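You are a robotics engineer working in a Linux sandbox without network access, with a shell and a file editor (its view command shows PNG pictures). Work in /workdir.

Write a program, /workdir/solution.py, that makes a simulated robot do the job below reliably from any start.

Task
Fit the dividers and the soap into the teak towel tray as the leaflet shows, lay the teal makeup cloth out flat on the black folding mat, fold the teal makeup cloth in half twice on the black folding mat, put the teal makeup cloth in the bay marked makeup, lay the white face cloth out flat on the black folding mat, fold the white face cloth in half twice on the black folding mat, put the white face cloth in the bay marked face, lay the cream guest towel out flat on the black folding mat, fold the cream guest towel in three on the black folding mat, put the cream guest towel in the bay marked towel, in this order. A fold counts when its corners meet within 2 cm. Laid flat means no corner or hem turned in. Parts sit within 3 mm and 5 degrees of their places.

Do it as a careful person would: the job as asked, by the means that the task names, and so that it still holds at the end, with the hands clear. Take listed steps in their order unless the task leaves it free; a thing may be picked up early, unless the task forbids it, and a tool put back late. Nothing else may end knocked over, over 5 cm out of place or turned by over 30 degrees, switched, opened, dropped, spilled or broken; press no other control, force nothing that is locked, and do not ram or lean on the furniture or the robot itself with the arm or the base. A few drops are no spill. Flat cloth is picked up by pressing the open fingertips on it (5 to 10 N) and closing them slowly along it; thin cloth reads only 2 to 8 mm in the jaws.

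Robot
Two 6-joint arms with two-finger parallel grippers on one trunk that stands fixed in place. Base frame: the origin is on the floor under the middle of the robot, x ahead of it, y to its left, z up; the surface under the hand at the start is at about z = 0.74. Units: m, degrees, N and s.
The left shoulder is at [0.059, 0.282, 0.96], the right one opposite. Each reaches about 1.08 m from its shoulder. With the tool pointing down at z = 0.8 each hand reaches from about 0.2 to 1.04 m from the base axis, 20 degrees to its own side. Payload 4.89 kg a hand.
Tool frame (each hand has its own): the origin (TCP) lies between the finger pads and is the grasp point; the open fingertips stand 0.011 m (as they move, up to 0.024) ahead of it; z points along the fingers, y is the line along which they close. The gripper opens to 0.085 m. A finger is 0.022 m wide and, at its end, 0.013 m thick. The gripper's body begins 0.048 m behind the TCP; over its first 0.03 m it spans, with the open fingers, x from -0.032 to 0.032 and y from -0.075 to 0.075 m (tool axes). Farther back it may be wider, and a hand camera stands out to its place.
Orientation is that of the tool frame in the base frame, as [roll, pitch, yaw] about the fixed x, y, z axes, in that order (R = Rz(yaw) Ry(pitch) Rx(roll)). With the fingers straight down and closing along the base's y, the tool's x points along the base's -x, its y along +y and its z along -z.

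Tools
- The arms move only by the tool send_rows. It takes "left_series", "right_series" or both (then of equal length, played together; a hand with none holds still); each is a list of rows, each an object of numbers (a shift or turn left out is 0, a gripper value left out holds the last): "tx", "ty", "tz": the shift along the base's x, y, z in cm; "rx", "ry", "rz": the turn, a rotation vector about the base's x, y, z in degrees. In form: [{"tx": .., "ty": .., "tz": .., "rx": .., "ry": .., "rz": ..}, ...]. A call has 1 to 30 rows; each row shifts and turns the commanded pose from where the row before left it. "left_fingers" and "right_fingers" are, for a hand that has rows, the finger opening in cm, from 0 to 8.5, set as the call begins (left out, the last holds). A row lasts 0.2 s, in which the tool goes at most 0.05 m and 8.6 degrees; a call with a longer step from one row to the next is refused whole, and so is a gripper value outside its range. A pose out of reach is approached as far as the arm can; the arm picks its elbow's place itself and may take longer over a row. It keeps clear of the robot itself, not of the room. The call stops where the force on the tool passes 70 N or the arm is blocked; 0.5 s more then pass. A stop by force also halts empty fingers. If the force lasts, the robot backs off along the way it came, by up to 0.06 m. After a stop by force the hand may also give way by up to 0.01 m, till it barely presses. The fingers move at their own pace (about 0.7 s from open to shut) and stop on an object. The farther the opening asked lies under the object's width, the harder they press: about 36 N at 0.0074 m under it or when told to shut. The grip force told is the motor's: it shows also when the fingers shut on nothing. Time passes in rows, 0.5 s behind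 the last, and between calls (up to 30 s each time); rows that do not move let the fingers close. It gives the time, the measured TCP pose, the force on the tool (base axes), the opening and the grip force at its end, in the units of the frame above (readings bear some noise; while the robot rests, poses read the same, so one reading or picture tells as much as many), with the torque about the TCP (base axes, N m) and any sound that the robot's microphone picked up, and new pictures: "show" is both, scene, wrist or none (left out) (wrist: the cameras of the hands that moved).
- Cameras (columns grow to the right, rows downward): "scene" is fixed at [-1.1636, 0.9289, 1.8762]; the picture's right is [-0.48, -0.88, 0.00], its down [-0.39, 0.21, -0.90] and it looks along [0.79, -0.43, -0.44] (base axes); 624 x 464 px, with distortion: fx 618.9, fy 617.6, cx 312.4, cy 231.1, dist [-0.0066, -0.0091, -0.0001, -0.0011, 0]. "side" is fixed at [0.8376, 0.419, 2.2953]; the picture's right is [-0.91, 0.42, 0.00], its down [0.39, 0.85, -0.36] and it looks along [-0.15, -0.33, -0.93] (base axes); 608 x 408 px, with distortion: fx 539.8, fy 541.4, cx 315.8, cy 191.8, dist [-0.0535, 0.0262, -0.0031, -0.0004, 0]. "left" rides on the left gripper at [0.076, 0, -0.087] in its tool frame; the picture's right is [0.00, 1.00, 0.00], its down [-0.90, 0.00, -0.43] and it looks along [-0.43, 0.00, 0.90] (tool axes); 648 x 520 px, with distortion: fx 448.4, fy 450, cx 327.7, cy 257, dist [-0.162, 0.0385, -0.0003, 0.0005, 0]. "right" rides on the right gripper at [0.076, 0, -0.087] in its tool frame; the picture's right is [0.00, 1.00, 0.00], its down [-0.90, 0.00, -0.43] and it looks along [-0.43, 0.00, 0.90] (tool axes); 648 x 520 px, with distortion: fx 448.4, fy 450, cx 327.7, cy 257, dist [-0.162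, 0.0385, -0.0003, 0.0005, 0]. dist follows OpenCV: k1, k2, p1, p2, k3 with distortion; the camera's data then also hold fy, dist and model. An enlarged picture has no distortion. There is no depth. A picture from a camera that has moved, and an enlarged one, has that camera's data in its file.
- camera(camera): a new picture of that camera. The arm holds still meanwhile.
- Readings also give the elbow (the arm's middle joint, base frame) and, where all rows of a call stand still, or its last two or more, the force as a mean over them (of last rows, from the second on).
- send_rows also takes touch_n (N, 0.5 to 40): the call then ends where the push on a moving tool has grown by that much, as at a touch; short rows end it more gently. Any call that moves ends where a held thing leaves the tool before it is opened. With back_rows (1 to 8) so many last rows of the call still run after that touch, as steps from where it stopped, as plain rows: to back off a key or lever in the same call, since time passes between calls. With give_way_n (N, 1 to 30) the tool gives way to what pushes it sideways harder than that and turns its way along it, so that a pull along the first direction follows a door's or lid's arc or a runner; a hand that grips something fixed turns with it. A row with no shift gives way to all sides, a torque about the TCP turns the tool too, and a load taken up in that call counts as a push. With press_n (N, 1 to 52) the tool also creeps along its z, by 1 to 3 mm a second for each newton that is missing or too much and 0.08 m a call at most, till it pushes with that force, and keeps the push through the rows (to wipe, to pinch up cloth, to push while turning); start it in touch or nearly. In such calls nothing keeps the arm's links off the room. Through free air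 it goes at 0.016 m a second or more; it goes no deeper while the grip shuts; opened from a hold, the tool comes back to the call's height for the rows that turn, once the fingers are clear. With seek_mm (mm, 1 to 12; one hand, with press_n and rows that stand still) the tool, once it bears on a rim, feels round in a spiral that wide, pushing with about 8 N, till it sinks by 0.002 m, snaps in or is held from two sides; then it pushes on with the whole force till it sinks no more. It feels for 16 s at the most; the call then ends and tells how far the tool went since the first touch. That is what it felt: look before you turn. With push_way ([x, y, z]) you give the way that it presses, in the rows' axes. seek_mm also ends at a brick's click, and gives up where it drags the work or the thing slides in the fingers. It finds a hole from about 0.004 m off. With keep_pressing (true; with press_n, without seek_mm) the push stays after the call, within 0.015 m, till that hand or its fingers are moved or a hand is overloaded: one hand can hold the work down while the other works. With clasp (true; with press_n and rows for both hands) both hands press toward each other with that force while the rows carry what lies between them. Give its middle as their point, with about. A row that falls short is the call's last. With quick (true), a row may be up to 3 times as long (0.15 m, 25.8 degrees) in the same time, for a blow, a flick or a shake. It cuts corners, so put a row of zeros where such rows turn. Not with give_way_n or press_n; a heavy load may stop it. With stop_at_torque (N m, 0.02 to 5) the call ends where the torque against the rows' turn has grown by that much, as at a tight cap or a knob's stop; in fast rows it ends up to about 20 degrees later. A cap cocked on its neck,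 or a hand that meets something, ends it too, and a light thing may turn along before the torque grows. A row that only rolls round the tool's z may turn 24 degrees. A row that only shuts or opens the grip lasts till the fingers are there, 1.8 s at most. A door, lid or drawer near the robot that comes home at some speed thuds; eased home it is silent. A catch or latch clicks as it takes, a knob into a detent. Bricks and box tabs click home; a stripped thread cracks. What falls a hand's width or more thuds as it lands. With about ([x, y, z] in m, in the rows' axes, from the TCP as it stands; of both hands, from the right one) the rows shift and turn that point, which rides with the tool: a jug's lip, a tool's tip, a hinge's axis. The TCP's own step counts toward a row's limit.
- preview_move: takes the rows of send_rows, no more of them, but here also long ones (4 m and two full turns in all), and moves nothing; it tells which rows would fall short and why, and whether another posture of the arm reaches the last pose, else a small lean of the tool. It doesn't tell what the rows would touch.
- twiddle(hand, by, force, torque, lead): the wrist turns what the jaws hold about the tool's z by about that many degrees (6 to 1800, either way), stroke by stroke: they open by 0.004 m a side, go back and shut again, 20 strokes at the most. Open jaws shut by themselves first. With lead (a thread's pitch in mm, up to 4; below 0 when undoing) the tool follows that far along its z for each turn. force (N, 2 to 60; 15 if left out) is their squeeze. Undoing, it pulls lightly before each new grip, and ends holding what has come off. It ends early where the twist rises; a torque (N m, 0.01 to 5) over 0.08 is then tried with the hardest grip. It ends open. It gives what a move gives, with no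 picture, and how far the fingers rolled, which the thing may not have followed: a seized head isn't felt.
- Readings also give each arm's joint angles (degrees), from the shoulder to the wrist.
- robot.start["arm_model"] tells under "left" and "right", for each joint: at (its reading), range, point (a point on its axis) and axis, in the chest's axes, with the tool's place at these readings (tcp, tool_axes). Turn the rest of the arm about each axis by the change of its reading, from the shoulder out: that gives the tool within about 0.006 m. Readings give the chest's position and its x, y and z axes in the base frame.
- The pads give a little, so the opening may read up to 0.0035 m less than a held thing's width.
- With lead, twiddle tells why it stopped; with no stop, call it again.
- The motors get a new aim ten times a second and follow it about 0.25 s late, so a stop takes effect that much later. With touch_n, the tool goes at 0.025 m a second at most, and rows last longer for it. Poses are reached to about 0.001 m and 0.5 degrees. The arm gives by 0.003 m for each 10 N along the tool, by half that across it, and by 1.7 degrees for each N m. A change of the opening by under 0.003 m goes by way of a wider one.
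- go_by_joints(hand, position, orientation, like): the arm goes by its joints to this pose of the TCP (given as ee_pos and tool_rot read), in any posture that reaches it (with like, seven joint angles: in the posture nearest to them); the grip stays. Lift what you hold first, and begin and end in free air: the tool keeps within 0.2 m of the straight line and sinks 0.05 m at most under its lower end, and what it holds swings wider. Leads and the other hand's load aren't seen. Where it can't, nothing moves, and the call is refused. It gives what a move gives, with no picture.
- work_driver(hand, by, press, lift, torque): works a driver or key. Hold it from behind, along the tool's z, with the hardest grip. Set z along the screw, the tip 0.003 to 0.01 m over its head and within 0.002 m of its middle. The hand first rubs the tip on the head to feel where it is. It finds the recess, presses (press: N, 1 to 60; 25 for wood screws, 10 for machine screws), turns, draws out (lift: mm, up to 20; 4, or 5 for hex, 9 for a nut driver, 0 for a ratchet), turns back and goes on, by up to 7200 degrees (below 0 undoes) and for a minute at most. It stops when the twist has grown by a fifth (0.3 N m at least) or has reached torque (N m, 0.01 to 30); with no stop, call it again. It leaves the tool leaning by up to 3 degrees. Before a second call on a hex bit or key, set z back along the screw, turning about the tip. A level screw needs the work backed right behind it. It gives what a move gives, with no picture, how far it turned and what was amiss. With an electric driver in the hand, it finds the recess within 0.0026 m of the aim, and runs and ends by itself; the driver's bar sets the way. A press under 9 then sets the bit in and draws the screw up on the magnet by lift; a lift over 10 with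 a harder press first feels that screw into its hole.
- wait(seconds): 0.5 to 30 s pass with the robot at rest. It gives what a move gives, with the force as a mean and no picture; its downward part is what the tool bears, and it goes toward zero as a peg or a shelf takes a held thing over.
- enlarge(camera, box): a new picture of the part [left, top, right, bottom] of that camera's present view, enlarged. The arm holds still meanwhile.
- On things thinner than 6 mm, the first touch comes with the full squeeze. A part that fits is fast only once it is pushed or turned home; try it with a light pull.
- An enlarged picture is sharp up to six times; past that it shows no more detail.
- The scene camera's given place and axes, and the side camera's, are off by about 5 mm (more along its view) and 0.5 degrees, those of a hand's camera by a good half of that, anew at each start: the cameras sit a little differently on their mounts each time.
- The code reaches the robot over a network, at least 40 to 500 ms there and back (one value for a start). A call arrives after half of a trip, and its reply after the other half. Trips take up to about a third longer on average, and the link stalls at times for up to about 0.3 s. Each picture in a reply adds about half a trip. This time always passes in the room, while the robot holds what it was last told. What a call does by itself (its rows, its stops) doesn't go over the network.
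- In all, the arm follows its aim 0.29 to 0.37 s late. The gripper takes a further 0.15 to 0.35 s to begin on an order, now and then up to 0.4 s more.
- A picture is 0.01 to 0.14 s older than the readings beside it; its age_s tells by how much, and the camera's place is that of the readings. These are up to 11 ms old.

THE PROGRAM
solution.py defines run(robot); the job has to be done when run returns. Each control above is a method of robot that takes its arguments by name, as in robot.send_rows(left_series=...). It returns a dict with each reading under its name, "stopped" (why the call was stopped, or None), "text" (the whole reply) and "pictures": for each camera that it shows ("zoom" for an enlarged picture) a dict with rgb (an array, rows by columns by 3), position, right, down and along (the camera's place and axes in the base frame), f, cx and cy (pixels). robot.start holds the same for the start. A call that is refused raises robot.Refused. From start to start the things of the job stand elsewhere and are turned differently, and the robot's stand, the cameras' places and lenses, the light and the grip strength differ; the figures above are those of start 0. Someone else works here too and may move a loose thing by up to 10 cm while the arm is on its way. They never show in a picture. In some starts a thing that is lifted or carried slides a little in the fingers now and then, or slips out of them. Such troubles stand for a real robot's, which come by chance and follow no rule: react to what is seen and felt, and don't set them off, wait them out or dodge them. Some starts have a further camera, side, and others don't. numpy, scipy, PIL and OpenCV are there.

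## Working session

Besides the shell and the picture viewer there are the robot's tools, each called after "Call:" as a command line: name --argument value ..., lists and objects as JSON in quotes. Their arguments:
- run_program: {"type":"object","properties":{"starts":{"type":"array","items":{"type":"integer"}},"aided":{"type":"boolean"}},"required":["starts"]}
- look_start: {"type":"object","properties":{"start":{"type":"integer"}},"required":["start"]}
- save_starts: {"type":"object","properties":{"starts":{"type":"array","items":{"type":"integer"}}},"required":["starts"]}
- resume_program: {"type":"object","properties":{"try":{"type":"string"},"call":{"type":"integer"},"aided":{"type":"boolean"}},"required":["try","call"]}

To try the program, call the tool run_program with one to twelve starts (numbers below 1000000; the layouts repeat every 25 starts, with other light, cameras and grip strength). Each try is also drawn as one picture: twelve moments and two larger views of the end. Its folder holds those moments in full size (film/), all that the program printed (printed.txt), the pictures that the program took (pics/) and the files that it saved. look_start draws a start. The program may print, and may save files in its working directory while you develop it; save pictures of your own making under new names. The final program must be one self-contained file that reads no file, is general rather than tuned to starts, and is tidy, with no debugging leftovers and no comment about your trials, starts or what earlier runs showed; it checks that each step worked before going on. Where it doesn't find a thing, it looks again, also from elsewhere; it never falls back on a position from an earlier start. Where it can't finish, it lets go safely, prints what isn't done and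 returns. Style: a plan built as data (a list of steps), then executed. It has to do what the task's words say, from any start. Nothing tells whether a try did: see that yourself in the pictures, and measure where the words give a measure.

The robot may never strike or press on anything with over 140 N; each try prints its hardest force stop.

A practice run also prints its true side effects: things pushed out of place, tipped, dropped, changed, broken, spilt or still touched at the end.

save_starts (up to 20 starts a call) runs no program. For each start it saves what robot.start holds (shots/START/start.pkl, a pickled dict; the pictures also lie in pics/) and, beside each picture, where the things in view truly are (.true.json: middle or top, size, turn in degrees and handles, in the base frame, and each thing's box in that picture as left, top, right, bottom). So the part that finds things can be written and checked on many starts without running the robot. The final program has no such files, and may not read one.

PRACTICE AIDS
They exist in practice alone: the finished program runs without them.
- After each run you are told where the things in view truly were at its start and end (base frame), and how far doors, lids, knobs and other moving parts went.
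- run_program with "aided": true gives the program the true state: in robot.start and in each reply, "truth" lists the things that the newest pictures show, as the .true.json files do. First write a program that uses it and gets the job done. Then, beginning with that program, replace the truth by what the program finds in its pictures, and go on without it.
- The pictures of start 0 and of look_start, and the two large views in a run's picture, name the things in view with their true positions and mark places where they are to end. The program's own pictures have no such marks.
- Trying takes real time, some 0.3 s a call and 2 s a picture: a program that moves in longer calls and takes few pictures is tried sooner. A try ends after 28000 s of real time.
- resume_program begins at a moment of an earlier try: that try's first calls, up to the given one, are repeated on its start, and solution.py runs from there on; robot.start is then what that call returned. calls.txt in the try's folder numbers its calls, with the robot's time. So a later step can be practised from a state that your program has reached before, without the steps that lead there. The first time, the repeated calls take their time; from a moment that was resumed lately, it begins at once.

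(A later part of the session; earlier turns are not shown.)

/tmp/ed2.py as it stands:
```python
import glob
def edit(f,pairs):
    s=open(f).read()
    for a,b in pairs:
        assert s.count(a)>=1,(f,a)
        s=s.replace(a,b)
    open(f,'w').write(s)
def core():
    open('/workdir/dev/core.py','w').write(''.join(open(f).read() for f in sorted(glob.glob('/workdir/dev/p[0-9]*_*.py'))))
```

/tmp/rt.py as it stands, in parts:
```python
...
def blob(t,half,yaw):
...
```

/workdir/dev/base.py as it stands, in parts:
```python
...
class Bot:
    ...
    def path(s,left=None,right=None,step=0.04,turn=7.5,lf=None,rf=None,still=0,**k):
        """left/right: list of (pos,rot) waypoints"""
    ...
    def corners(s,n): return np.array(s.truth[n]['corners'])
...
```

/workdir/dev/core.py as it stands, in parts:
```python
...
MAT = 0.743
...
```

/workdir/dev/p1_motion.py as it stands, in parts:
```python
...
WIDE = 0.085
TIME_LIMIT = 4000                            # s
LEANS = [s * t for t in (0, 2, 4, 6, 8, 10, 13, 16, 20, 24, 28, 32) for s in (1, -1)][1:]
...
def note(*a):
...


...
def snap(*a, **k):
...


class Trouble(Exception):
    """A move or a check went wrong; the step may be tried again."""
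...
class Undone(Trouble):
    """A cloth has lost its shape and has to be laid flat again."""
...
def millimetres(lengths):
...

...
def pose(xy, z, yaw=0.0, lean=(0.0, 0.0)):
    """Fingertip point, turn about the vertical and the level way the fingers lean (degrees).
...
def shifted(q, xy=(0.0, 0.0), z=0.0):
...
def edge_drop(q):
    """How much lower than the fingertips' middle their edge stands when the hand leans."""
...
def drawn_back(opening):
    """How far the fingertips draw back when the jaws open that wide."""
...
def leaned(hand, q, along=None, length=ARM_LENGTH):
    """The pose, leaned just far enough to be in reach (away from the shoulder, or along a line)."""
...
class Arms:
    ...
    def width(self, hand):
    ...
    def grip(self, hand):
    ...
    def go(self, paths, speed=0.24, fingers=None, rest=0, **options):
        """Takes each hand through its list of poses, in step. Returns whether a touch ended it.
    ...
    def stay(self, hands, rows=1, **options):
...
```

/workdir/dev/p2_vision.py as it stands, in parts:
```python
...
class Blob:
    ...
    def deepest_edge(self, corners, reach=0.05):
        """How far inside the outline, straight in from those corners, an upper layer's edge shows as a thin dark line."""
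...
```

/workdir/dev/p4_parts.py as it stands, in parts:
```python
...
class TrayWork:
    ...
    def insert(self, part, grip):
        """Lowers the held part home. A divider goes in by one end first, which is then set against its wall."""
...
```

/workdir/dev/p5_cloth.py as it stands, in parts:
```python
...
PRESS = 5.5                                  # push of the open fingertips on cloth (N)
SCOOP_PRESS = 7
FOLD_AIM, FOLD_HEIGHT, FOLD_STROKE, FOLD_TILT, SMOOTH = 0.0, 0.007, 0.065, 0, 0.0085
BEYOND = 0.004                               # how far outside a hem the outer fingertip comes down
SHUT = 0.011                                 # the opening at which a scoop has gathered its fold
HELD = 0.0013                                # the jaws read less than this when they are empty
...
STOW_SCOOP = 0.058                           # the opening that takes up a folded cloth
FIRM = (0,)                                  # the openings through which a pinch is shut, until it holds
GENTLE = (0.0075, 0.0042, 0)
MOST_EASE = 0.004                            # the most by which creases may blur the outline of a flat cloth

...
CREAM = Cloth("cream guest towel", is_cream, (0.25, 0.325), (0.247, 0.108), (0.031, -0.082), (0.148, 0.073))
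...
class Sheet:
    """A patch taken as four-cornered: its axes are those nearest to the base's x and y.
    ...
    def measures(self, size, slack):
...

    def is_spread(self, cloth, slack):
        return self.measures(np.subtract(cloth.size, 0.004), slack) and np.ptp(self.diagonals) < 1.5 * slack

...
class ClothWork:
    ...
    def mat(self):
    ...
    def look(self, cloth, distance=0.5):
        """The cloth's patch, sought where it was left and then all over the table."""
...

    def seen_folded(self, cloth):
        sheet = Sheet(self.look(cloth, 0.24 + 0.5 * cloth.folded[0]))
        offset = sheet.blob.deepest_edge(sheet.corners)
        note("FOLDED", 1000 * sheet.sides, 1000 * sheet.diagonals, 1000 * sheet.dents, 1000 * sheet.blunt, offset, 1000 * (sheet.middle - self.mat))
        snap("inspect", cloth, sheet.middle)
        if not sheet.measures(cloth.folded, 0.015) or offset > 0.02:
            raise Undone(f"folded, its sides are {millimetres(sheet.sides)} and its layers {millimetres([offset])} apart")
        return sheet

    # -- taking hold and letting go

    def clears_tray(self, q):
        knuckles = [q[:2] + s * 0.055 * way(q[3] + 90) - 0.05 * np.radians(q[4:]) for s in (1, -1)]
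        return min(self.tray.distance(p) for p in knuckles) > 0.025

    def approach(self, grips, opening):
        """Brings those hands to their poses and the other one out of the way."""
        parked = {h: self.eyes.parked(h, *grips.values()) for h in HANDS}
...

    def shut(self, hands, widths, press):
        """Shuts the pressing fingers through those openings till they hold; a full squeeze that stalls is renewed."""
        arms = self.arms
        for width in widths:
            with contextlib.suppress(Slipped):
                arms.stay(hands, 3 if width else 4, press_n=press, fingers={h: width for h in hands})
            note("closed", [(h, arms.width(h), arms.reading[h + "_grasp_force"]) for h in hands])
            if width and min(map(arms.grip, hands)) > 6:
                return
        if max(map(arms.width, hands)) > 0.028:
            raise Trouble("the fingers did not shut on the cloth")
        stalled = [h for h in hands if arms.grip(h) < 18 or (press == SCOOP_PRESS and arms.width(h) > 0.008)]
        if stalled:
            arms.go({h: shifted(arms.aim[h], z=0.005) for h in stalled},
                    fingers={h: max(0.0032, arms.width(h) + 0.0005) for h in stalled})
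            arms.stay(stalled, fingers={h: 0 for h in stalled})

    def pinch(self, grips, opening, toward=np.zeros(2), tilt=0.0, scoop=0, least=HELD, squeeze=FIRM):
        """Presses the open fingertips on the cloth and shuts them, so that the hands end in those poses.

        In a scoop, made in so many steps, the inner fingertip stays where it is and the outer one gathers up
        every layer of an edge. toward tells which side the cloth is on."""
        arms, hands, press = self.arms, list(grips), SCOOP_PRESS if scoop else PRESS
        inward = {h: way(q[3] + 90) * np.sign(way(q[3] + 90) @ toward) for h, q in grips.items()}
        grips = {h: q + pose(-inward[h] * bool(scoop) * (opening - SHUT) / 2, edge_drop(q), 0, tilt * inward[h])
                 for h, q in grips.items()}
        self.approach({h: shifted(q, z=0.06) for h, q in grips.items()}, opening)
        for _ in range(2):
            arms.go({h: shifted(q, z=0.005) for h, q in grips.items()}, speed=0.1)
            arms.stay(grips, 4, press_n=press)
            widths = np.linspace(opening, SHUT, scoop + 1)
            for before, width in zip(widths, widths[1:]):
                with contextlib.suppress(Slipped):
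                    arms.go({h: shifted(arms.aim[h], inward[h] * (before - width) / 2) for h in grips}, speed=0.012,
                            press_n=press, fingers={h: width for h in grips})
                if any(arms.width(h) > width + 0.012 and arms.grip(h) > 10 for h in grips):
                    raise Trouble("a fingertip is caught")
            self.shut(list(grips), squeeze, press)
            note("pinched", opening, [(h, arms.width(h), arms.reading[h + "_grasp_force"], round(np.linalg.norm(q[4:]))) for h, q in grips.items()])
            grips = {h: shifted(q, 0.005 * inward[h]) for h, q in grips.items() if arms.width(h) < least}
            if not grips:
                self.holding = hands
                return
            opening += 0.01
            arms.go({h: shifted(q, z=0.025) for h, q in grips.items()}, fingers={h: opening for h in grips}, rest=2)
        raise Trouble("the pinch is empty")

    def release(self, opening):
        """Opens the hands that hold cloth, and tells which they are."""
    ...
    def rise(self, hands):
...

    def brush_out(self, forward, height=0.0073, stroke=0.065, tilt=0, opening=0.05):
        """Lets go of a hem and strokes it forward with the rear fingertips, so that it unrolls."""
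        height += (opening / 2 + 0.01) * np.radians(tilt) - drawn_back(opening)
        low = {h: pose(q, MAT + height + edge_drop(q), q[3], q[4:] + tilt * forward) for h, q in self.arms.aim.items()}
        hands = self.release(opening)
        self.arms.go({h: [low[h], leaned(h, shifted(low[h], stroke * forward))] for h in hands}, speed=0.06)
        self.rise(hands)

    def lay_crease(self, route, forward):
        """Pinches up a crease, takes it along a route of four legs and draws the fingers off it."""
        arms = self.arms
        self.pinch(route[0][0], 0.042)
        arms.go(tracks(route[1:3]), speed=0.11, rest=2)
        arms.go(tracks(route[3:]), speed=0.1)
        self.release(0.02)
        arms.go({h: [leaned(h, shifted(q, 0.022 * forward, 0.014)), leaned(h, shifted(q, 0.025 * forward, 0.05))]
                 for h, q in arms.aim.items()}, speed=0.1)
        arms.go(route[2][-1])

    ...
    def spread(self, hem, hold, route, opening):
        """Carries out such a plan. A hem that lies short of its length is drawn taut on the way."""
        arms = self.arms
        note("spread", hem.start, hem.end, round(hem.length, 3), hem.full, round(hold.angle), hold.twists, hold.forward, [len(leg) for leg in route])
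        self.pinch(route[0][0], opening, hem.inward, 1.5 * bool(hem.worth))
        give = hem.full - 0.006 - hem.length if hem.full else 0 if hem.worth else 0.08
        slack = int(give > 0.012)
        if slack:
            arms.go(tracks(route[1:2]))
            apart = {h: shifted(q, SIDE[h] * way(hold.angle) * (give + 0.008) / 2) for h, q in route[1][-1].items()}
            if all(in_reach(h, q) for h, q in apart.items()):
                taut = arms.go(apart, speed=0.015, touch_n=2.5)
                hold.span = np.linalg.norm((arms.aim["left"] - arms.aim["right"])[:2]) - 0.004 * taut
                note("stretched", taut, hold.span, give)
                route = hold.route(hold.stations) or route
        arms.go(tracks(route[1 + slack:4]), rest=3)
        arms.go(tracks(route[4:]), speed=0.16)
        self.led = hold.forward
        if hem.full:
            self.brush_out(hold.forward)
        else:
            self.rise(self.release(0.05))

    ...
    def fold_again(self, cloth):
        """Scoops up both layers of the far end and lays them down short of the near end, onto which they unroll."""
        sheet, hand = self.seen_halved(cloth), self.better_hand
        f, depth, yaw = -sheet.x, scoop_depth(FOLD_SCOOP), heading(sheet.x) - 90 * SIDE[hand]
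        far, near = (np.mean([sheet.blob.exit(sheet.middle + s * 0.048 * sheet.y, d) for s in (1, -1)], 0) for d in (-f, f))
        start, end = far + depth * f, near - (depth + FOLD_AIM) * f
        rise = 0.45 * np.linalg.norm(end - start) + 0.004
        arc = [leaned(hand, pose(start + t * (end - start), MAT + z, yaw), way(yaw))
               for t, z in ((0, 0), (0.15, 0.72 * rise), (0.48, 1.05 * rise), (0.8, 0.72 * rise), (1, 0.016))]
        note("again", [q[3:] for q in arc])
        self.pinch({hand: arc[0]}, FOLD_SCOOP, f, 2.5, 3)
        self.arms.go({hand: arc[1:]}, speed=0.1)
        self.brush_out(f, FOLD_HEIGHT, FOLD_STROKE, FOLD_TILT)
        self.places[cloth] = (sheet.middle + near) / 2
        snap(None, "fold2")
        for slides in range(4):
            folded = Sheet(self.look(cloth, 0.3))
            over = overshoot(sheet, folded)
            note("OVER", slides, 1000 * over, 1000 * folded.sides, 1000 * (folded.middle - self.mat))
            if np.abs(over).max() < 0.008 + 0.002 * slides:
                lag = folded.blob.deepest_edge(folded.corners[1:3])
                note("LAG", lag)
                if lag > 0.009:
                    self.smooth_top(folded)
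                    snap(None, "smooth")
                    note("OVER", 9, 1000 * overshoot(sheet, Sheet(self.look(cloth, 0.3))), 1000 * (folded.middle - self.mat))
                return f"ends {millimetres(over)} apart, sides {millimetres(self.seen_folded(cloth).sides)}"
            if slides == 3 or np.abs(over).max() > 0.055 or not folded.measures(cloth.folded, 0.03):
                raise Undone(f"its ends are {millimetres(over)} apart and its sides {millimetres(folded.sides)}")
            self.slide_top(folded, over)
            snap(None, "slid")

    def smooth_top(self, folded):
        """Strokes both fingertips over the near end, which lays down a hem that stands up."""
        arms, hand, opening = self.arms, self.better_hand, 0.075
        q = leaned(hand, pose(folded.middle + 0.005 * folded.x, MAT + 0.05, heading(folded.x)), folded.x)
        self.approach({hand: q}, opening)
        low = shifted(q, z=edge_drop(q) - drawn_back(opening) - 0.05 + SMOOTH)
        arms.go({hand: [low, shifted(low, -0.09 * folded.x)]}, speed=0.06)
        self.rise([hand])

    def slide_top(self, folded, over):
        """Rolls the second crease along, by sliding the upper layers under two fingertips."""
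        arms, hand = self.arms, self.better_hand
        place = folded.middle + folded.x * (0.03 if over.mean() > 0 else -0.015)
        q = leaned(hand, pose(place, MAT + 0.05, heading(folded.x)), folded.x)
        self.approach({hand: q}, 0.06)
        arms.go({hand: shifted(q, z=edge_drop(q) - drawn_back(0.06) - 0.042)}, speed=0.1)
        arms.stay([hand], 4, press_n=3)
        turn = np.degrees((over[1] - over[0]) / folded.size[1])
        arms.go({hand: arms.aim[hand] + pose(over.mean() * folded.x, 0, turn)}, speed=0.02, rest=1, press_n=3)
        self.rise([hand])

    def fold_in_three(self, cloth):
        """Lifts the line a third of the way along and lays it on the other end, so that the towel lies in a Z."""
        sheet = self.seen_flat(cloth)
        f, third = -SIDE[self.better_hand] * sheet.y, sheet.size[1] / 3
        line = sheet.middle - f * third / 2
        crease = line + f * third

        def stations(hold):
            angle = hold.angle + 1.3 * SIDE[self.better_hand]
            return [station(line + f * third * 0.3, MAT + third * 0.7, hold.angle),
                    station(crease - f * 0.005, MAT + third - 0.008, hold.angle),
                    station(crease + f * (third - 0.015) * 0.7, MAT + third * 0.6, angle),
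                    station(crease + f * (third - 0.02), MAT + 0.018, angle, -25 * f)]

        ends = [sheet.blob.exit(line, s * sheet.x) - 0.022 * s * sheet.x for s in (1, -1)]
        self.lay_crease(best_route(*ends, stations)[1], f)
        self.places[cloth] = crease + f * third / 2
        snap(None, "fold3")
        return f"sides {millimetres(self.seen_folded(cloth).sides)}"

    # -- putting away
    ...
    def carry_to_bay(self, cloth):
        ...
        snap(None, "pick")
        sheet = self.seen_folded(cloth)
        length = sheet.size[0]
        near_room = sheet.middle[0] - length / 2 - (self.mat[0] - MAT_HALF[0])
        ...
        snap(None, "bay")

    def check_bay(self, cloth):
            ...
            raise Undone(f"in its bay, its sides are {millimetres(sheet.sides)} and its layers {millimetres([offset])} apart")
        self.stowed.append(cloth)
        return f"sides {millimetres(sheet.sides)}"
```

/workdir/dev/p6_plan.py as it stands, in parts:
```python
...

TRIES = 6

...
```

View /workdir/v/a.png

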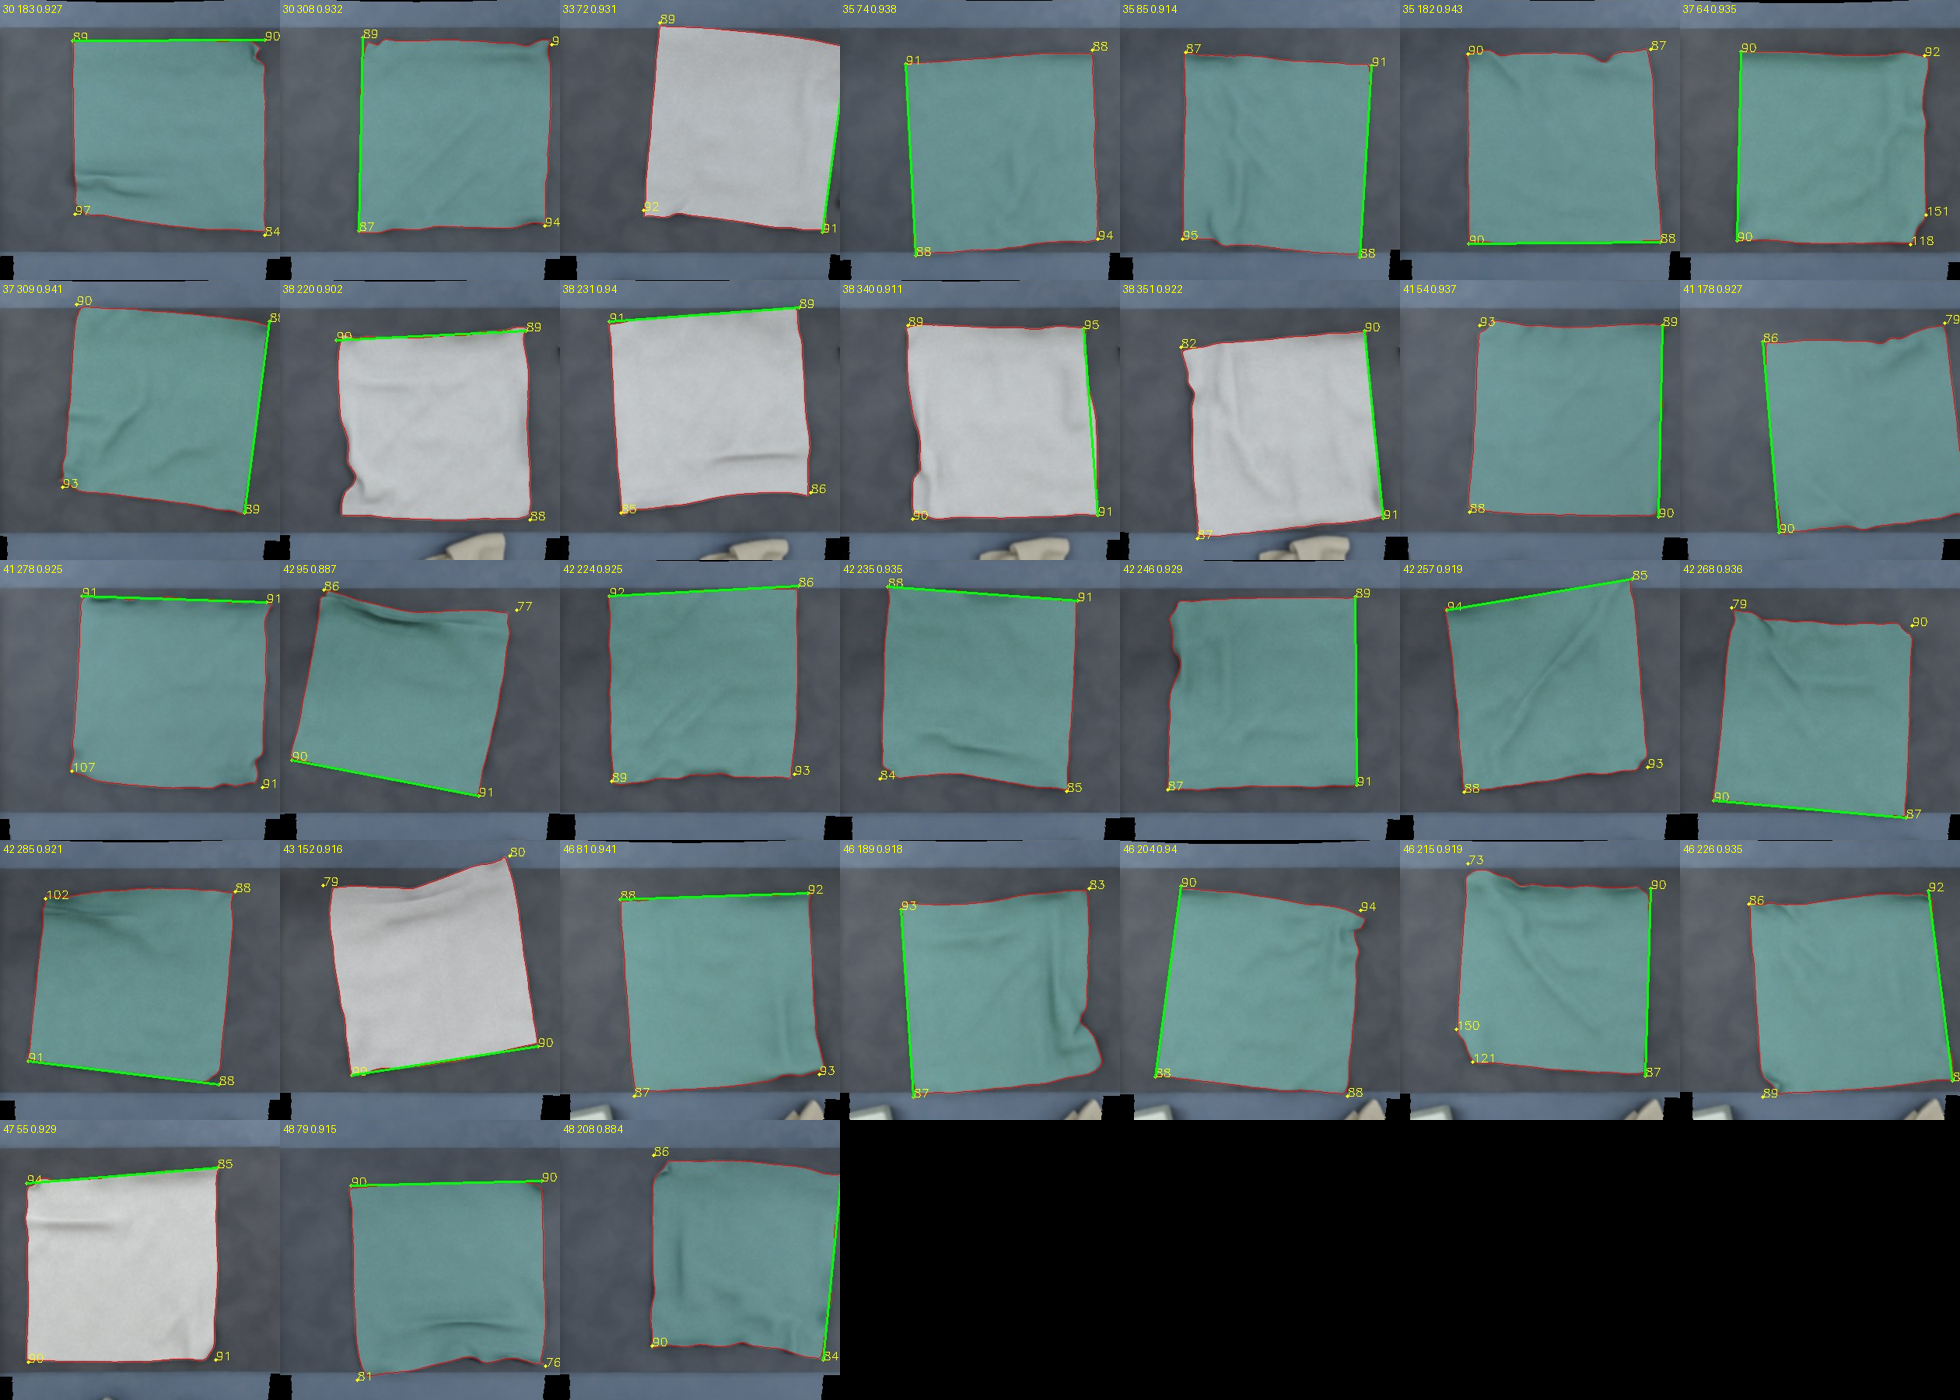

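```bash
cd /workdir; cat > /tmp/e2.py <<'E'
import sys,re; sys.path.insert(0,'/tmp')
from ed2 import *
f='/workdir/dev/p5_cloth.py'
s=open(f).read()
def cut(s,a,b):
    i=s.index(a); j=s.index(b,i); return s[:i]+s[j:]
s=cut(s,'    def smooth_top','    def slide_top')
s=cut(s,'                lag = folded.blob','                return f"ends')
s=cut(s,'FIRM = (0,)','MOST_EASE')
s=cut(s,'FOLD_AIM, FOLD_HEIGHT','BEYOND =')
s=cut(s,'    def shut(self','    def pinch(')
s=cut(s,'    def brush_out(self','    def lay_crease(')
s=cut(s,'    def seen_folded(self','    # -- taking hold')
open(f,'w').write(s)
edit(f,[
('SCOOP_PRESS = 7\n','SCOOP_PRESS = 7                              # the same where they gather up several layers\n'),
('MOST_EASE = 0.004 ','''MOST_OFFSET = 0.018                          # the most by which a layer's corner may lie inside a folded cloth's outline
MOST_EASE = 0.004 '''),
('    def pinch(','''    def shut(self, hands, press):
        """Shuts the pressing fingers; a squeeze that stalls is renewed clear of the mat."""
        arms = self.arms
        with contextlib.suppress(Slipped):
            arms.stay(hands, 4, press_n=press, fingers={h: 0 for h in hands})
        note("closed", [(h, arms.width(h), arms.reading[h + "_grasp_force"]) for h in hands])
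        if max(map(arms.width, hands)) > 0.028:
            raise Trouble("the fingers did not shut on the cloth")
        weak = [h for h in hands if arms.grip(h) < 18]
        if weak:
            arms.go({h: shifted(arms.aim[h], z=0.005) for h in weak},
                    fingers={h: max(0.0032, arms.width(h) + 0.0005) for h in weak})
            arms.stay(weak, fingers={h: 0 for h in weak})

    def pinch('''),
(', least=HELD, squeeze=FIRM)',', least=HELD)'),
('self.shut(list(grips), squeeze, press)','self.shut(list(grips), press)'),
('    def lay_crease(','''    def brush_out(self, forward, height, stroke, opening=0.05):
        """Lets go of a hem and strokes it forward with the rear fingertips, so that it unrolls."""
        low = {h: pose(q, MAT + height + edge_drop(q) - drawn_back(opening), q[3], q[4:]) for h, q in self.arms.aim.items()}
        hands = self.release(opening)
        self.arms.go({h: [low[h], leaned(h, shifted(low[h], stroke * forward))] for h in hands}, speed=0.06)
        self.rise(hands)

    def lay_crease('''),
('self.brush_out(hold.forward)','self.brush_out(hold.forward, 0.0073, 0.065)'),
('self.brush_out(f, FOLD_HEIGHT, FOLD_STROKE, FOLD_TILT)','self.brush_out(f, 0.0093, 0.1)'),
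('(depth + FOLD_AIM)','(depth + 0.004)'),
('    # -- taking hold','''    def seen_folded(self, cloth, leeway=0.0):
        sheet = Sheet(self.look(cloth, 0.24 + 0.5 * cloth.folded[0]))
        offset = sheet.blob.deepest_edge(sheet.corners if cloth is CREAM else sheet.corners[1:3])
        note("FOLDED", 1000 * sheet.sides, 1000 * sheet.diagonals, 1000 * sheet.dents, 1000 * sheet.blunt, offset, 1000 * (sheet.middle - self.mat))
        snap("inspect", cloth, sheet.middle)
        if not sheet.measures(cloth.folded, 0.015 + leeway / 2) or offset > MOST_OFFSET + leeway:
            raise Undone(f"folded, its {sheet.describe(offset)}")
        return sheet, offset

    # -- taking hold'''),
('''    def is_spread(self''','''    def describe(self, offset):
        return f"sides {millimetres(self.sides)}, layers {millimetres([offset])} apart"

    def is_spread(self'''),
('''raise Undone(f"folded, its {sheet.describe(offset)}")''','''raise Undone(f"it is not neatly folded ({sheet.describe(offset)})")'''),
('''                return f"ends {millimetres(over)} apart, sides {millimetres(self.seen_folded(cloth).sides)}"
''','''                return f"ends {millimetres(over)} apart after {slides} slides, {Sheet.describe(*self.seen_folded(cloth))}"
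'''),
('''        return f"sides {millimetres(self.seen_folded(cloth).sides)}"
''','''        return Sheet.describe(*self.seen_folded(cloth))
'''),
('''        sheet = self.seen_folded(cloth)
''','''        sheet = self.seen_folded(cloth, 0.012)[0]
'''),
(''' or offset > 0.02:
            raise Undone(f"in its bay, its sides are {millimetres(sheet.sides)} and its layers {millimetres([offset])} apart")
''',''' or offset > MOST_OFFSET:
            raise Undone(f"it has not stayed neatly folded ({sheet.describe(offset)})")
'''),
('''        self.stowed.append(cloth)
        return f"sides {millimetres(sheet.sides)}"''','''        self.stowed.append(cloth)
        return sheet.describe(offset)'''),
('"""Scoops up both layers of the far end and lays them down short of the near end, onto which they unroll."""','"""Scoops up both layers of the far end, unrolls them onto the near end and slides them into line with it."""'),
])
edit('/workdir/dev/p6_plan.py',[('TRIES = 6','TRIES = 10')])
edit('/workdir/dev/p1_motion.py',[('TIME_LIMIT = 4000','TIME_LIMIT = 2700')])
core()
E
python /tmp/e2.py; cat dev/p4_parts.py
```

```text
# ---------------------------------------------------------------- the tray and its parts

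TRAY_HALF = np.array([0.187, 0.163])
TRAY_FLOOR, TRAY_RIM = 0.746, 0.792
GREEN_ON_WHITE = (-1, 0, 0)
WHITE_ON_WOOD = (0, 0.4, 0.6)
POCKET_HALF = np.array([0.029, 0.056])

# The walls of the fitted tray, each as its middle and half sizes in the tray's axes.
WALLS = [((0.183, 0), (0.004, 0.163)), ((-0.183, 0), (0.004, 0.163)), ((0, 0.159), (0.187, 0.004)),
         ((0, -0.159), (0.187, 0.004)), ((0, -0.006), (0.18, 0.003)), ((0, 0.076), (0.003, 0.08)),
         ((-0.119, -0.082), (0.003, 0.075))]


class Part:
    """A part's size, and its place and turn in the tray as the leaflet shows them."""

    def __init__(self, name, size, seat, turn):
        self.name, self.seat, self.turn = name, seat, turn
        self.length, self.width, self.height = size


class Divider(Part):
    depth, play, push, first_look = 0.021, 0.012, 12, (0.26, 0.03)

    def __init__(self, name, length, seat, turn, ribbed):
        super().__init__(name, (length, 0.006, 0.046), seat, turn)
        self.ribbed = ribbed
        self.holds = [(along, twist, 0.006) for along in ((-0.023, 0.023, -0.06, 0.06) if ribbed else (0, -0.02, 0.02))
                      for twist in (0, 180)]

    def spot(self, view, around, tray):
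        chart = Chart(view, around, (0.2, 0.32), TABLE + 0.026, 0.002)
        outside = ~chart.box(tray.middle, TRAY_HALF + 0.01, tray.yaw)
        score, middle, yaw = best_place(chart, ringed(is_wood(chart), (self.length / 2, 0.003), 0.012),
                                        np.arange(0, 180, 0.7 / self.length), outside)
        return score, Box(middle, yaw, (self.length / 2, self.width / 2), TABLE + 0.003, TABLE + 0.003 + self.height)

    def close_look(self, box):
        return box.middle, 0.2 + 0.4 * self.length, wrap(box.yaw + 90, 180)

    def measure(self, box, view):
        stands = [Box(box.middle, box.yaw, box.half, z, z + self.height) for z in (TABLE, TABLE + 0.0045)]
        box = min((b.fit([view], WOOD_ON_BLUE, (0.014, 0.006, 0.004, 0.004)) for b in stands),
                  key=lambda b: np.minimum(np.abs(b.gaps), 2).mean())
        if self.ribbed:
            woodness = []
            for side in (1, -1):
                z = box.foot if side * (view.place[:2] - box.middle) @ way(box.yaw + 90) > 0.003 else box.top - 0.004
                ribs = [[[*box.at(along, side * 0.0065), z] for along in (-0.006, -0.005, 0.005, 0.006)]]
                woodness.append((view.sample(np.array(ribs))[0] @ (0, 1, -1)).mean())
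            note("ribs", woodness)
            box.yaw += 180 * (woodness[1] > woodness[0])
        return box


class Soap(Part):
    depth, play, push, first_look, ribbed = 0.023, 0.013, 6, (0.2, 0.3), False
    holds = [(0, 90, 0.072), (0, -90, 0.072), (0, 0, 0.046), (0, 180, 0.046)]

    def spot(self, view, around, tray, half=(0.24, 0.32), z=TABLE):
        chart = Chart(view, around, half, z + self.height, 0.0015)
        green = ndimage.binary_closing((chart.red < 0) & (chart.blue < -0.14), iterations=2)
        white = (np.abs(chart.red - 0.17) < 0.19) & (chart.blue < -0.08) & (chart.light - 1.5 * chart.blue > 0.25)
        score, middle, yaw = best_place(chart, [(green, (0.036, 0.008), 0), (white, (0.034, 0.02), (1, 0.012))], range(0, 180, 5))
        return score, Box(middle, yaw, (0.036, 0.0098), z + self.height, z + self.height)

    def close_look(self, box):
        return box.middle, 0.26, 0

    def measure(self, box, view):
        score, box = self.spot(view, box.middle, None, (0.09, 0.09), box.top - self.height)
        box.fit([view], GREEN_ON_WHITE, (0.003, 0.002))
        box.support *= score > 0.75
        return box


LONG = Divider("long divider", 0.357, (0, -0.006), 0, True)
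SHORT = Divider("short divider", 0.157, (0, 0.076), 90, False)
SOAP = Soap("soap", (0.072, 0.046, 0.03), (-0.150, -0.096), 90)


class Grip:
    """How a hand holds a part: turned how far against it, how far off its middle and leaning how far along the pads."""

    def __init__(self, part, hand, along, twist, width, lean):
        self.part, self.hand, self.along, self.twist, self.width, self.lean = part, hand, along, twist, width, lean
        self.depth = part.depth

    def pose(self, middle, top, yaw, tilt=0.0, askew=0.0):
        """The hand's pose for a place of the part's top; tilt lifts its front end, askew leans across the pads."""
        tool = wrap(yaw + self.twist)
        z = top - self.depth + self.along * np.radians(tilt)
        xy = middle + (self.along + self.depth * np.radians(tilt)) * way(tool)
        return pose(xy, z, tool, (self.lean + tilt) * way(tool) + askew * way(tool + 90))

    def correct(self, meant, reached):
        miss = reached - meant
        self.along += miss[:2] @ way(meant[3])
        self.lean += miss[4:] @ way(meant[3])
        self.depth -= miss[2]

    def reaches(self, *place, **lean):
        q = self.pose(*place, **lean)
        return in_reach(self.hand, q, 0.811) and in_reach(self.hand, shifted(q, z=0.025), 0.813)


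class TrayWork:
    """Fits the dividers and the soap into the tray."""

    def __init__(self, arms, eyes):
        self.arms, self.eyes = arms, eyes
        self.tray = None
        self.places, self.may_be_in, self.blocked = {}, set(), Counter()

    def find_tray(self):
        target = self.eyes.mat + (0.04, -0.38) if self.tray is None else self.tray.middle
        for distance in (0.54, 0.6, 0.54, 0.6):
            view = self.eyes.view("right", target - (0.015, 0), distance, 0, TRAY_RIM)
            chart = Chart(view, target, (0.34, 0.36), TRAY_RIM, 0.003)
            wood = is_wood(chart)
            rim = [(wood, TRAY_HALF, TRAY_HALF - 0.009), (~wood, TRAY_HALF + 0.012, TRAY_HALF + 0.002)]
            score, middle, yaw = best_place(chart, rim, range(-21, 22, 2))
            tray = Box(middle, yaw, TRAY_HALF, TABLE, TRAY_RIM).fit([view], WOOD_ON_BLUE)
            note("tray", score, tray.middle, tray.yaw, tray.support)
            if score > 0.68 and tray.support > 0.55 and np.linalg.norm(tray.middle - target) < 0.03:
                self.tray = tray
                return
            target = middle
        raise Trouble("the tray is not in sight")

    def wall_gap(self, xy):
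        return min(Box(self.tray.at(*middle), self.tray.yaw, half, 0, 0).distance(xy) for middle, half in WALLS)

    def find(self, part):
        """Searches the table for the part, then measures it from close by."""
        areas = [self.tray.at(0.26, 0.03), self.eyes.mat + (0.2, -0.08), self.eyes.mat, self.tray.middle,
                 self.tray.at(0.2, -0.25), self.eyes.mat + (0.15, 0.3)]
        likeliest = self.places.get(part, self.tray.at(*part.first_look))
        for around in sorted(areas, key=lambda a: np.linalg.norm(a - likeliest)):
            hand = "right" if around[1] < 0.1 else "left"
            score, box = part.spot(self.eyes.view(hand, around, 0.52), around, self.tray)
            note("spot", part.name, score, box.middle, box.yaw)
            if score > 0.8:
                box = part.measure(box, self.eyes.view(hand, *part.close_look(box), box.top))
                note("found", part.name, box.middle, box.yaw, box.top, box.support)
                if box.support > 0.4:
                    self.places[part] = box.middle
                    return box
        raise Trouble(f"the {part.name} is not in sight")

    def goal(self, part, grip):
        """The part's middle, top and turn when it is home; a part without ribs may go in either way round."""
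        turns = [self.tray.yaw + part.turn + half for half in ((0,) if part.ribbed else (0, 180))]
        yaw = min(turns, key=lambda turn: abs(wrap(turn + grip.twist + 10 * SIDE[grip.hand])))
        return self.tray.at(*part.seat), TRAY_FLOOR + part.height, yaw

    def free_holds(self, part, box):
        """The holds for which the open fingers come down clear of the tray's walls."""
        def free(along, twist, width):
            fingers = Box(box.middle + along * way(box.yaw + twist), box.yaw + twist, (0, 0), 0, 0)
            return min(self.wall_gap(fingers.at(edge, side * ((width + part.play) / 2 + depth)))
                       for edge in (-0.011, 0, 0.011) for side in (1, -1) for depth in (0, 0.007, 0.014)) > 0.004

        return [hold for hold in part.holds if free(*hold)]

    def choose_grip(self, part, box):
        """The plainest grip in reach, how far askew it must begin, and whether it also serves in the tray."""
        options = [(2.5 * abs(askew) + 0.4 * abs(lean) + 80 * abs(hold[0]) + 40 * (hold[2] < part.holds[0][2])
                    + 70 * self.blocked[hold[2]] + abs(wrap(box.yaw + hold[1] - 15)) / 30 + 3 * (hand == "left"),
                    Grip(part, hand, *hold, lean), askew)
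                   for hand in HANDS for hold in self.free_holds(part, box) for lean in range(-20, 21, 4)
                   for askew in range(-12, 13, 2)]
        best = None
        for cost, grip, askew in sorted(options, key=lambda option: option[0]):
            if best and cost > best[0] + 12:
                break
            if grip.reaches(box.middle, box.top, box.yaw, askew=askew):
                middle, top, yaw = self.goal(part, grip)
                if grip.width == part.holds[0][2] and grip.reaches(middle, top + 0.05, yaw):
                    return grip, askew, True
                best = best or (cost, grip, askew)
        if not best:
            raise Trouble(f"the {part.name} is out of reach")
        return best[1], best[2], False

    def pick_up(self, part, box, grip, askew):
        arms, hand = self.arms, grip.hand
        q = grip.pose(box.middle, box.top, box.yaw, askew=askew)
        parked = self.eyes.parked(OTHER[hand], box.middle, self.tray.at(*part.seat))
        arms.travel({hand: leaned(hand, shifted(q, z=0.09)), OTHER[hand]: parked}, fingers={hand: WIDE})
        now = part.measure(box, self.eyes.take(hand))
        note("hover", now.middle, now.yaw, now.support)
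        shift = now.middle - box.middle
        if now.support < 0.3 or abs(shift @ way(box.yaw + 90)) > 0.006 or abs(shift @ way(box.yaw)) > 0.004 + 0.04 * part.length:
            raise Trouble(f"the {part.name} has moved")
        self.grasp(part, grip, shifted(q, shift) if part is SOAP else q)

    def grasp(self, part, grip, q):
        arms, hand = self.arms, grip.hand
        axis = rotation_of(q).apply([0, 0, 1])
        arms.go({hand: shifted(q, -0.03 * axis[:2], -0.03 * axis[2])}, fingers={hand: min(WIDE, grip.width + part.play)}, rest=2)
        if arms.go({hand: q}, speed=0.03, touch_n=5):
            self.blocked[grip.width] += 1
            raise Trouble(f"the fingers met something beside the {part.name}")
        arms.stay([hand], fingers={hand: 0})
        self.check_hold(part, grip)
        note("grasped", 1000 * (arms.measured(hand) - q)[:3], (arms.measured(hand) - q)[3:])
        grip.correct(q, arms.measured(hand))
        arms.go({hand: shifted(arms.measured(hand), z=0.025)}, speed=0.04)

    def check_hold(self, part, grip):
        if not -0.0045 < self.arms.width(grip.hand) - grip.width < 0.003:
            raise Trouble(f"the {part.name} is not between the fingers")

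    def carry(self, part, grip, middle, yaw):
        """Takes the held part to just above a place, high enough to pass over the tray and the rack."""
        hand = grip.hand
        end = grip.pose(middle, TRAY_RIM + 0.018 + part.height, yaw)
        start = self.arms.aim[hand].copy()
        start[2] = end[2]
        self.arms.go({hand: [leaned(hand, start, length=0.811), leaned(hand, (start + end) / 2, length=0.811), end]}, speed=0.16)
        self.check_hold(part, grip)

    def let_go(self, grip):
        arms, hand = self.arms, grip.hand
        arms.stay([hand], fingers={hand: min(WIDE, grip.width + grip.part.play * 0.7)})
        arms.go({hand: shifted(arms.aim[hand], z=0.035)}, speed=0.08)

    def set_down(self, part, grip):
        """Stands the held part on the mat, from where it can be taken afresh."""
        yaw = min((90, -90), key=lambda turn: abs(wrap(turn + grip.twist + 10 * SIDE[grip.hand])))
        self.carry(part, grip, self.eyes.mat, yaw)
        q = grip.pose(self.eyes.mat, MAT + part.height, yaw)
        self.arms.go({grip.hand: shifted(q, z=0.02)})
        self.arms.go({grip.hand: shifted(q, z=-0.012)}, speed=0.03, touch_n=6)
        self.let_go(grip)
        self.places[part] = self.eyes.mat
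        self.may_be_in.discard(part)
        self.blocked.clear()

    def insert(self, part, grip):
        """Lowers the held part home. A divider goes in by one end first, which is then set against its wall."""
        arms, hand = self.arms, grip.hand
        middle, top, yaw = self.goal(part, grip)
        home = grip.pose(middle, top, yaw)
        if isinstance(part, Divider):
            end = np.sign(way(home[3]) @ way(self.tray.yaw + 135))
            tilt = -end * np.degrees(0.018 / part.length)
            nudge = 0.0025 * end * way(home[3])
            entered = grip.pose(middle - part.height * np.radians(tilt) * way(home[3]), TRAY_RIM + part.height, yaw, tilt)
            arms.settle(hand, shifted(entered, -nudge, 0.014))
            if arms.go({hand: shifted(entered, -nudge)}, speed=0.025, touch_n=6):
                raise Trouble(f"the {part.name}'s end missed its slot")
            note("entered", 1000 * (arms.measured(hand) - arms.aim[hand])[:3], (arms.measured(hand) - arms.aim[hand])[3:])
            path = [shifted(entered, nudge), shifted(entered, nudge * 1.01), shifted(home, nudge, 0.032),
                    shifted(home, 0.7 * nudge, -0.01)]
        else:
            arms.go({hand: shifted(home, z=0.028)}, speed=0.1)
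            arms.settle(hand, shifted(home, z=0.026))
            path = shifted(home, z=-0.008)
        arms.go({hand: path}, speed=0.025, touch_n=part.push)
        short = arms.measured(hand)[2] - home[2]
        note("inserted", part.name, 1000 * (arms.aim[hand] - home)[:3], (arms.aim[hand] - home)[3:])
        if short > 0.01:
            raise Trouble(f"the {part.name} did not go down")

    def press_on(self, part, along):
        """Presses on the divider's seat with shut fingers; returns how far above its seated top they are stopped."""
        arms, hand = self.arms, "right"
        xy = self.tray.at(*part.seat) + along * way(self.tray.yaw + part.turn)
        q = leaned(hand, pose(xy, TRAY_FLOOR + part.height, self.tray.yaw))
        q[2] += edge_drop(q)
        arms.travel({hand: leaned(hand, shifted(q, z=0.05)), "left": self.eyes.parked("left", xy)}, fingers={hand: 0})
        arms.go({hand: shifted(q, z=-0.008)}, speed=0.025, touch_n=10)
        proud = arms.measured(hand)[2] - q[2]
        note("pressed", part.name, along, proud, q[4:])
        arms.go({hand: leaned(hand, shifted(q, z=0.05))})
        return proud

    def seat_divider(self, part):
        """Presses the divider down near both ends and tells whether it is seated. One that is stuck is taken out."""
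        for _ in range(2):
            proud = np.array([self.press_on(part, end * 0.3 * part.length) for end in (1, -1)])
            if np.abs(proud).max() < 0.003 or proud.min() < -0.005:
                return proud.min() > -0.003
        yaw, top = self.tray.yaw + part.turn, TRAY_FLOOR + part.height + proud.mean()
        box = Box(self.tray.at(*part.seat), yaw, (part.length / 2, part.width / 2), top - part.height, top)
        grip = Grip(part, "right", *part.holds[0], 0)
        self.grasp(part, grip, leaned("right", grip.pose(box.middle, top, yaw), way(yaw)))
        self.set_down(part, grip)
        return False

    def slide_soap(self, box, shift, turn=0.0):
        """Shifts and turns the soap under two fingertips."""
        arms, hand = self.arms, "right"
        q = leaned(hand, pose(box.middle, box.top - drawn_back(0.035), wrap(box.yaw + 90, 180)))
        arms.travel({hand: shifted(q, z=0.04)}, fingers={hand: 0.035})
        arms.go({hand: shifted(q, z=0.004 + edge_drop(q))}, speed=0.08)
        arms.stay([hand], 4, press_n=5)
        arms.go({hand: arms.aim[hand] + pose(shift, 0, turn)}, speed=0.012, rest=1, press_n=5)
        arms.go({hand: shifted(arms.aim[hand], z=0.04)}, speed=0.1)

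    def soap_in_pocket(self):
        """The soap as one picture shows it with the tray's corner, or None if it is not in its pocket."""
        view = self.eyes.view("right", self.tray.at(*SOAP.seat) + (0.01, 0), 0.27, 0, TRAY_RIM)
        self.tray.fit([view], WOOD_ON_BLUE)
        seat, top = self.tray.at(*SOAP.seat), TRAY_FLOOR + SOAP.height
        band = SOAP.measure(Box(seat, 0, (0, 0), top, top), view)
        if band.support > 0.4 and Box(seat, self.tray.yaw, POCKET_HALF - (0.017, 0.03), 0, 0).distance(band.middle) == 0:
            body = Box(band.middle, band.yaw, (SOAP.length / 2, SOAP.width / 2), top - 0.003, top - 0.003)
            body.fit([view], WHITE_ON_WOOD, (0.004, 0.003))
            return Box(body.middle if body.support > 0.6 else band.middle, band.yaw, body.half, TRAY_FLOOR, top)

    def seat_soap(self):
        """Slides the soap to the middle of its pocket and tells whether it lies there."""
        for allowed in (0.0013, 0.0013, 0.0016, 0.002, 0.0025):
            box = self.soap_in_pocket()
            if box is None:
                return False
            miss, turn = box.middle - self.tray.at(*SOAP.seat), wrap(box.yaw - self.tray.yaw - SOAP.turn, 180)
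            note("pocket", 1000 * miss, turn)
            if np.linalg.norm(miss) < allowed and abs(turn) < 3:
                return True
            self.slide_soap(box, -miss, -turn)
        raise Trouble("the soap won't lie in the middle of its pocket")

    def seat(self, part):
        return self.seat_soap() if part is SOAP else self.seat_divider(part)

    def take(self, part):
        """Ends holding the part in a grip that serves in the tray, if need be by way of the mat."""
        for _ in range(5):
            box = self.find(part)
            if part is SOAP and not self.free_holds(part, box):
                self.slide_soap(box, max((0.025 * way(a) for a in range(0, 360, 15)), key=lambda s: self.wall_gap(box.middle + s)))
                continue
            grip, askew, direct = self.choose_grip(part, box)
            note("grip", grip.hand, grip.along, grip.twist, grip.lean, askew, direct)
            self.pick_up(part, box, grip, askew)
            if direct:
                return grip
            self.set_down(part, grip)
        raise Trouble(f"no grip on the {part.name} will serve in the tray")

    def fit(self, part):
        self.find_tray()
        if part in self.may_be_in and self.seat(part):
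            return
        grip = self.take(part)
        self.may_be_in.add(part)
        try:
            middle, _, yaw = self.goal(part, grip)
            self.carry(part, grip, middle, yaw)
            self.insert(part, grip)
        except Trouble:
            self.check_hold(part, grip)
            self.set_down(part, grip)
            raise
        self.let_go(grip)
        if not self.seat(part):
            raise Trouble(f"the {part.name} is not in its place")
```

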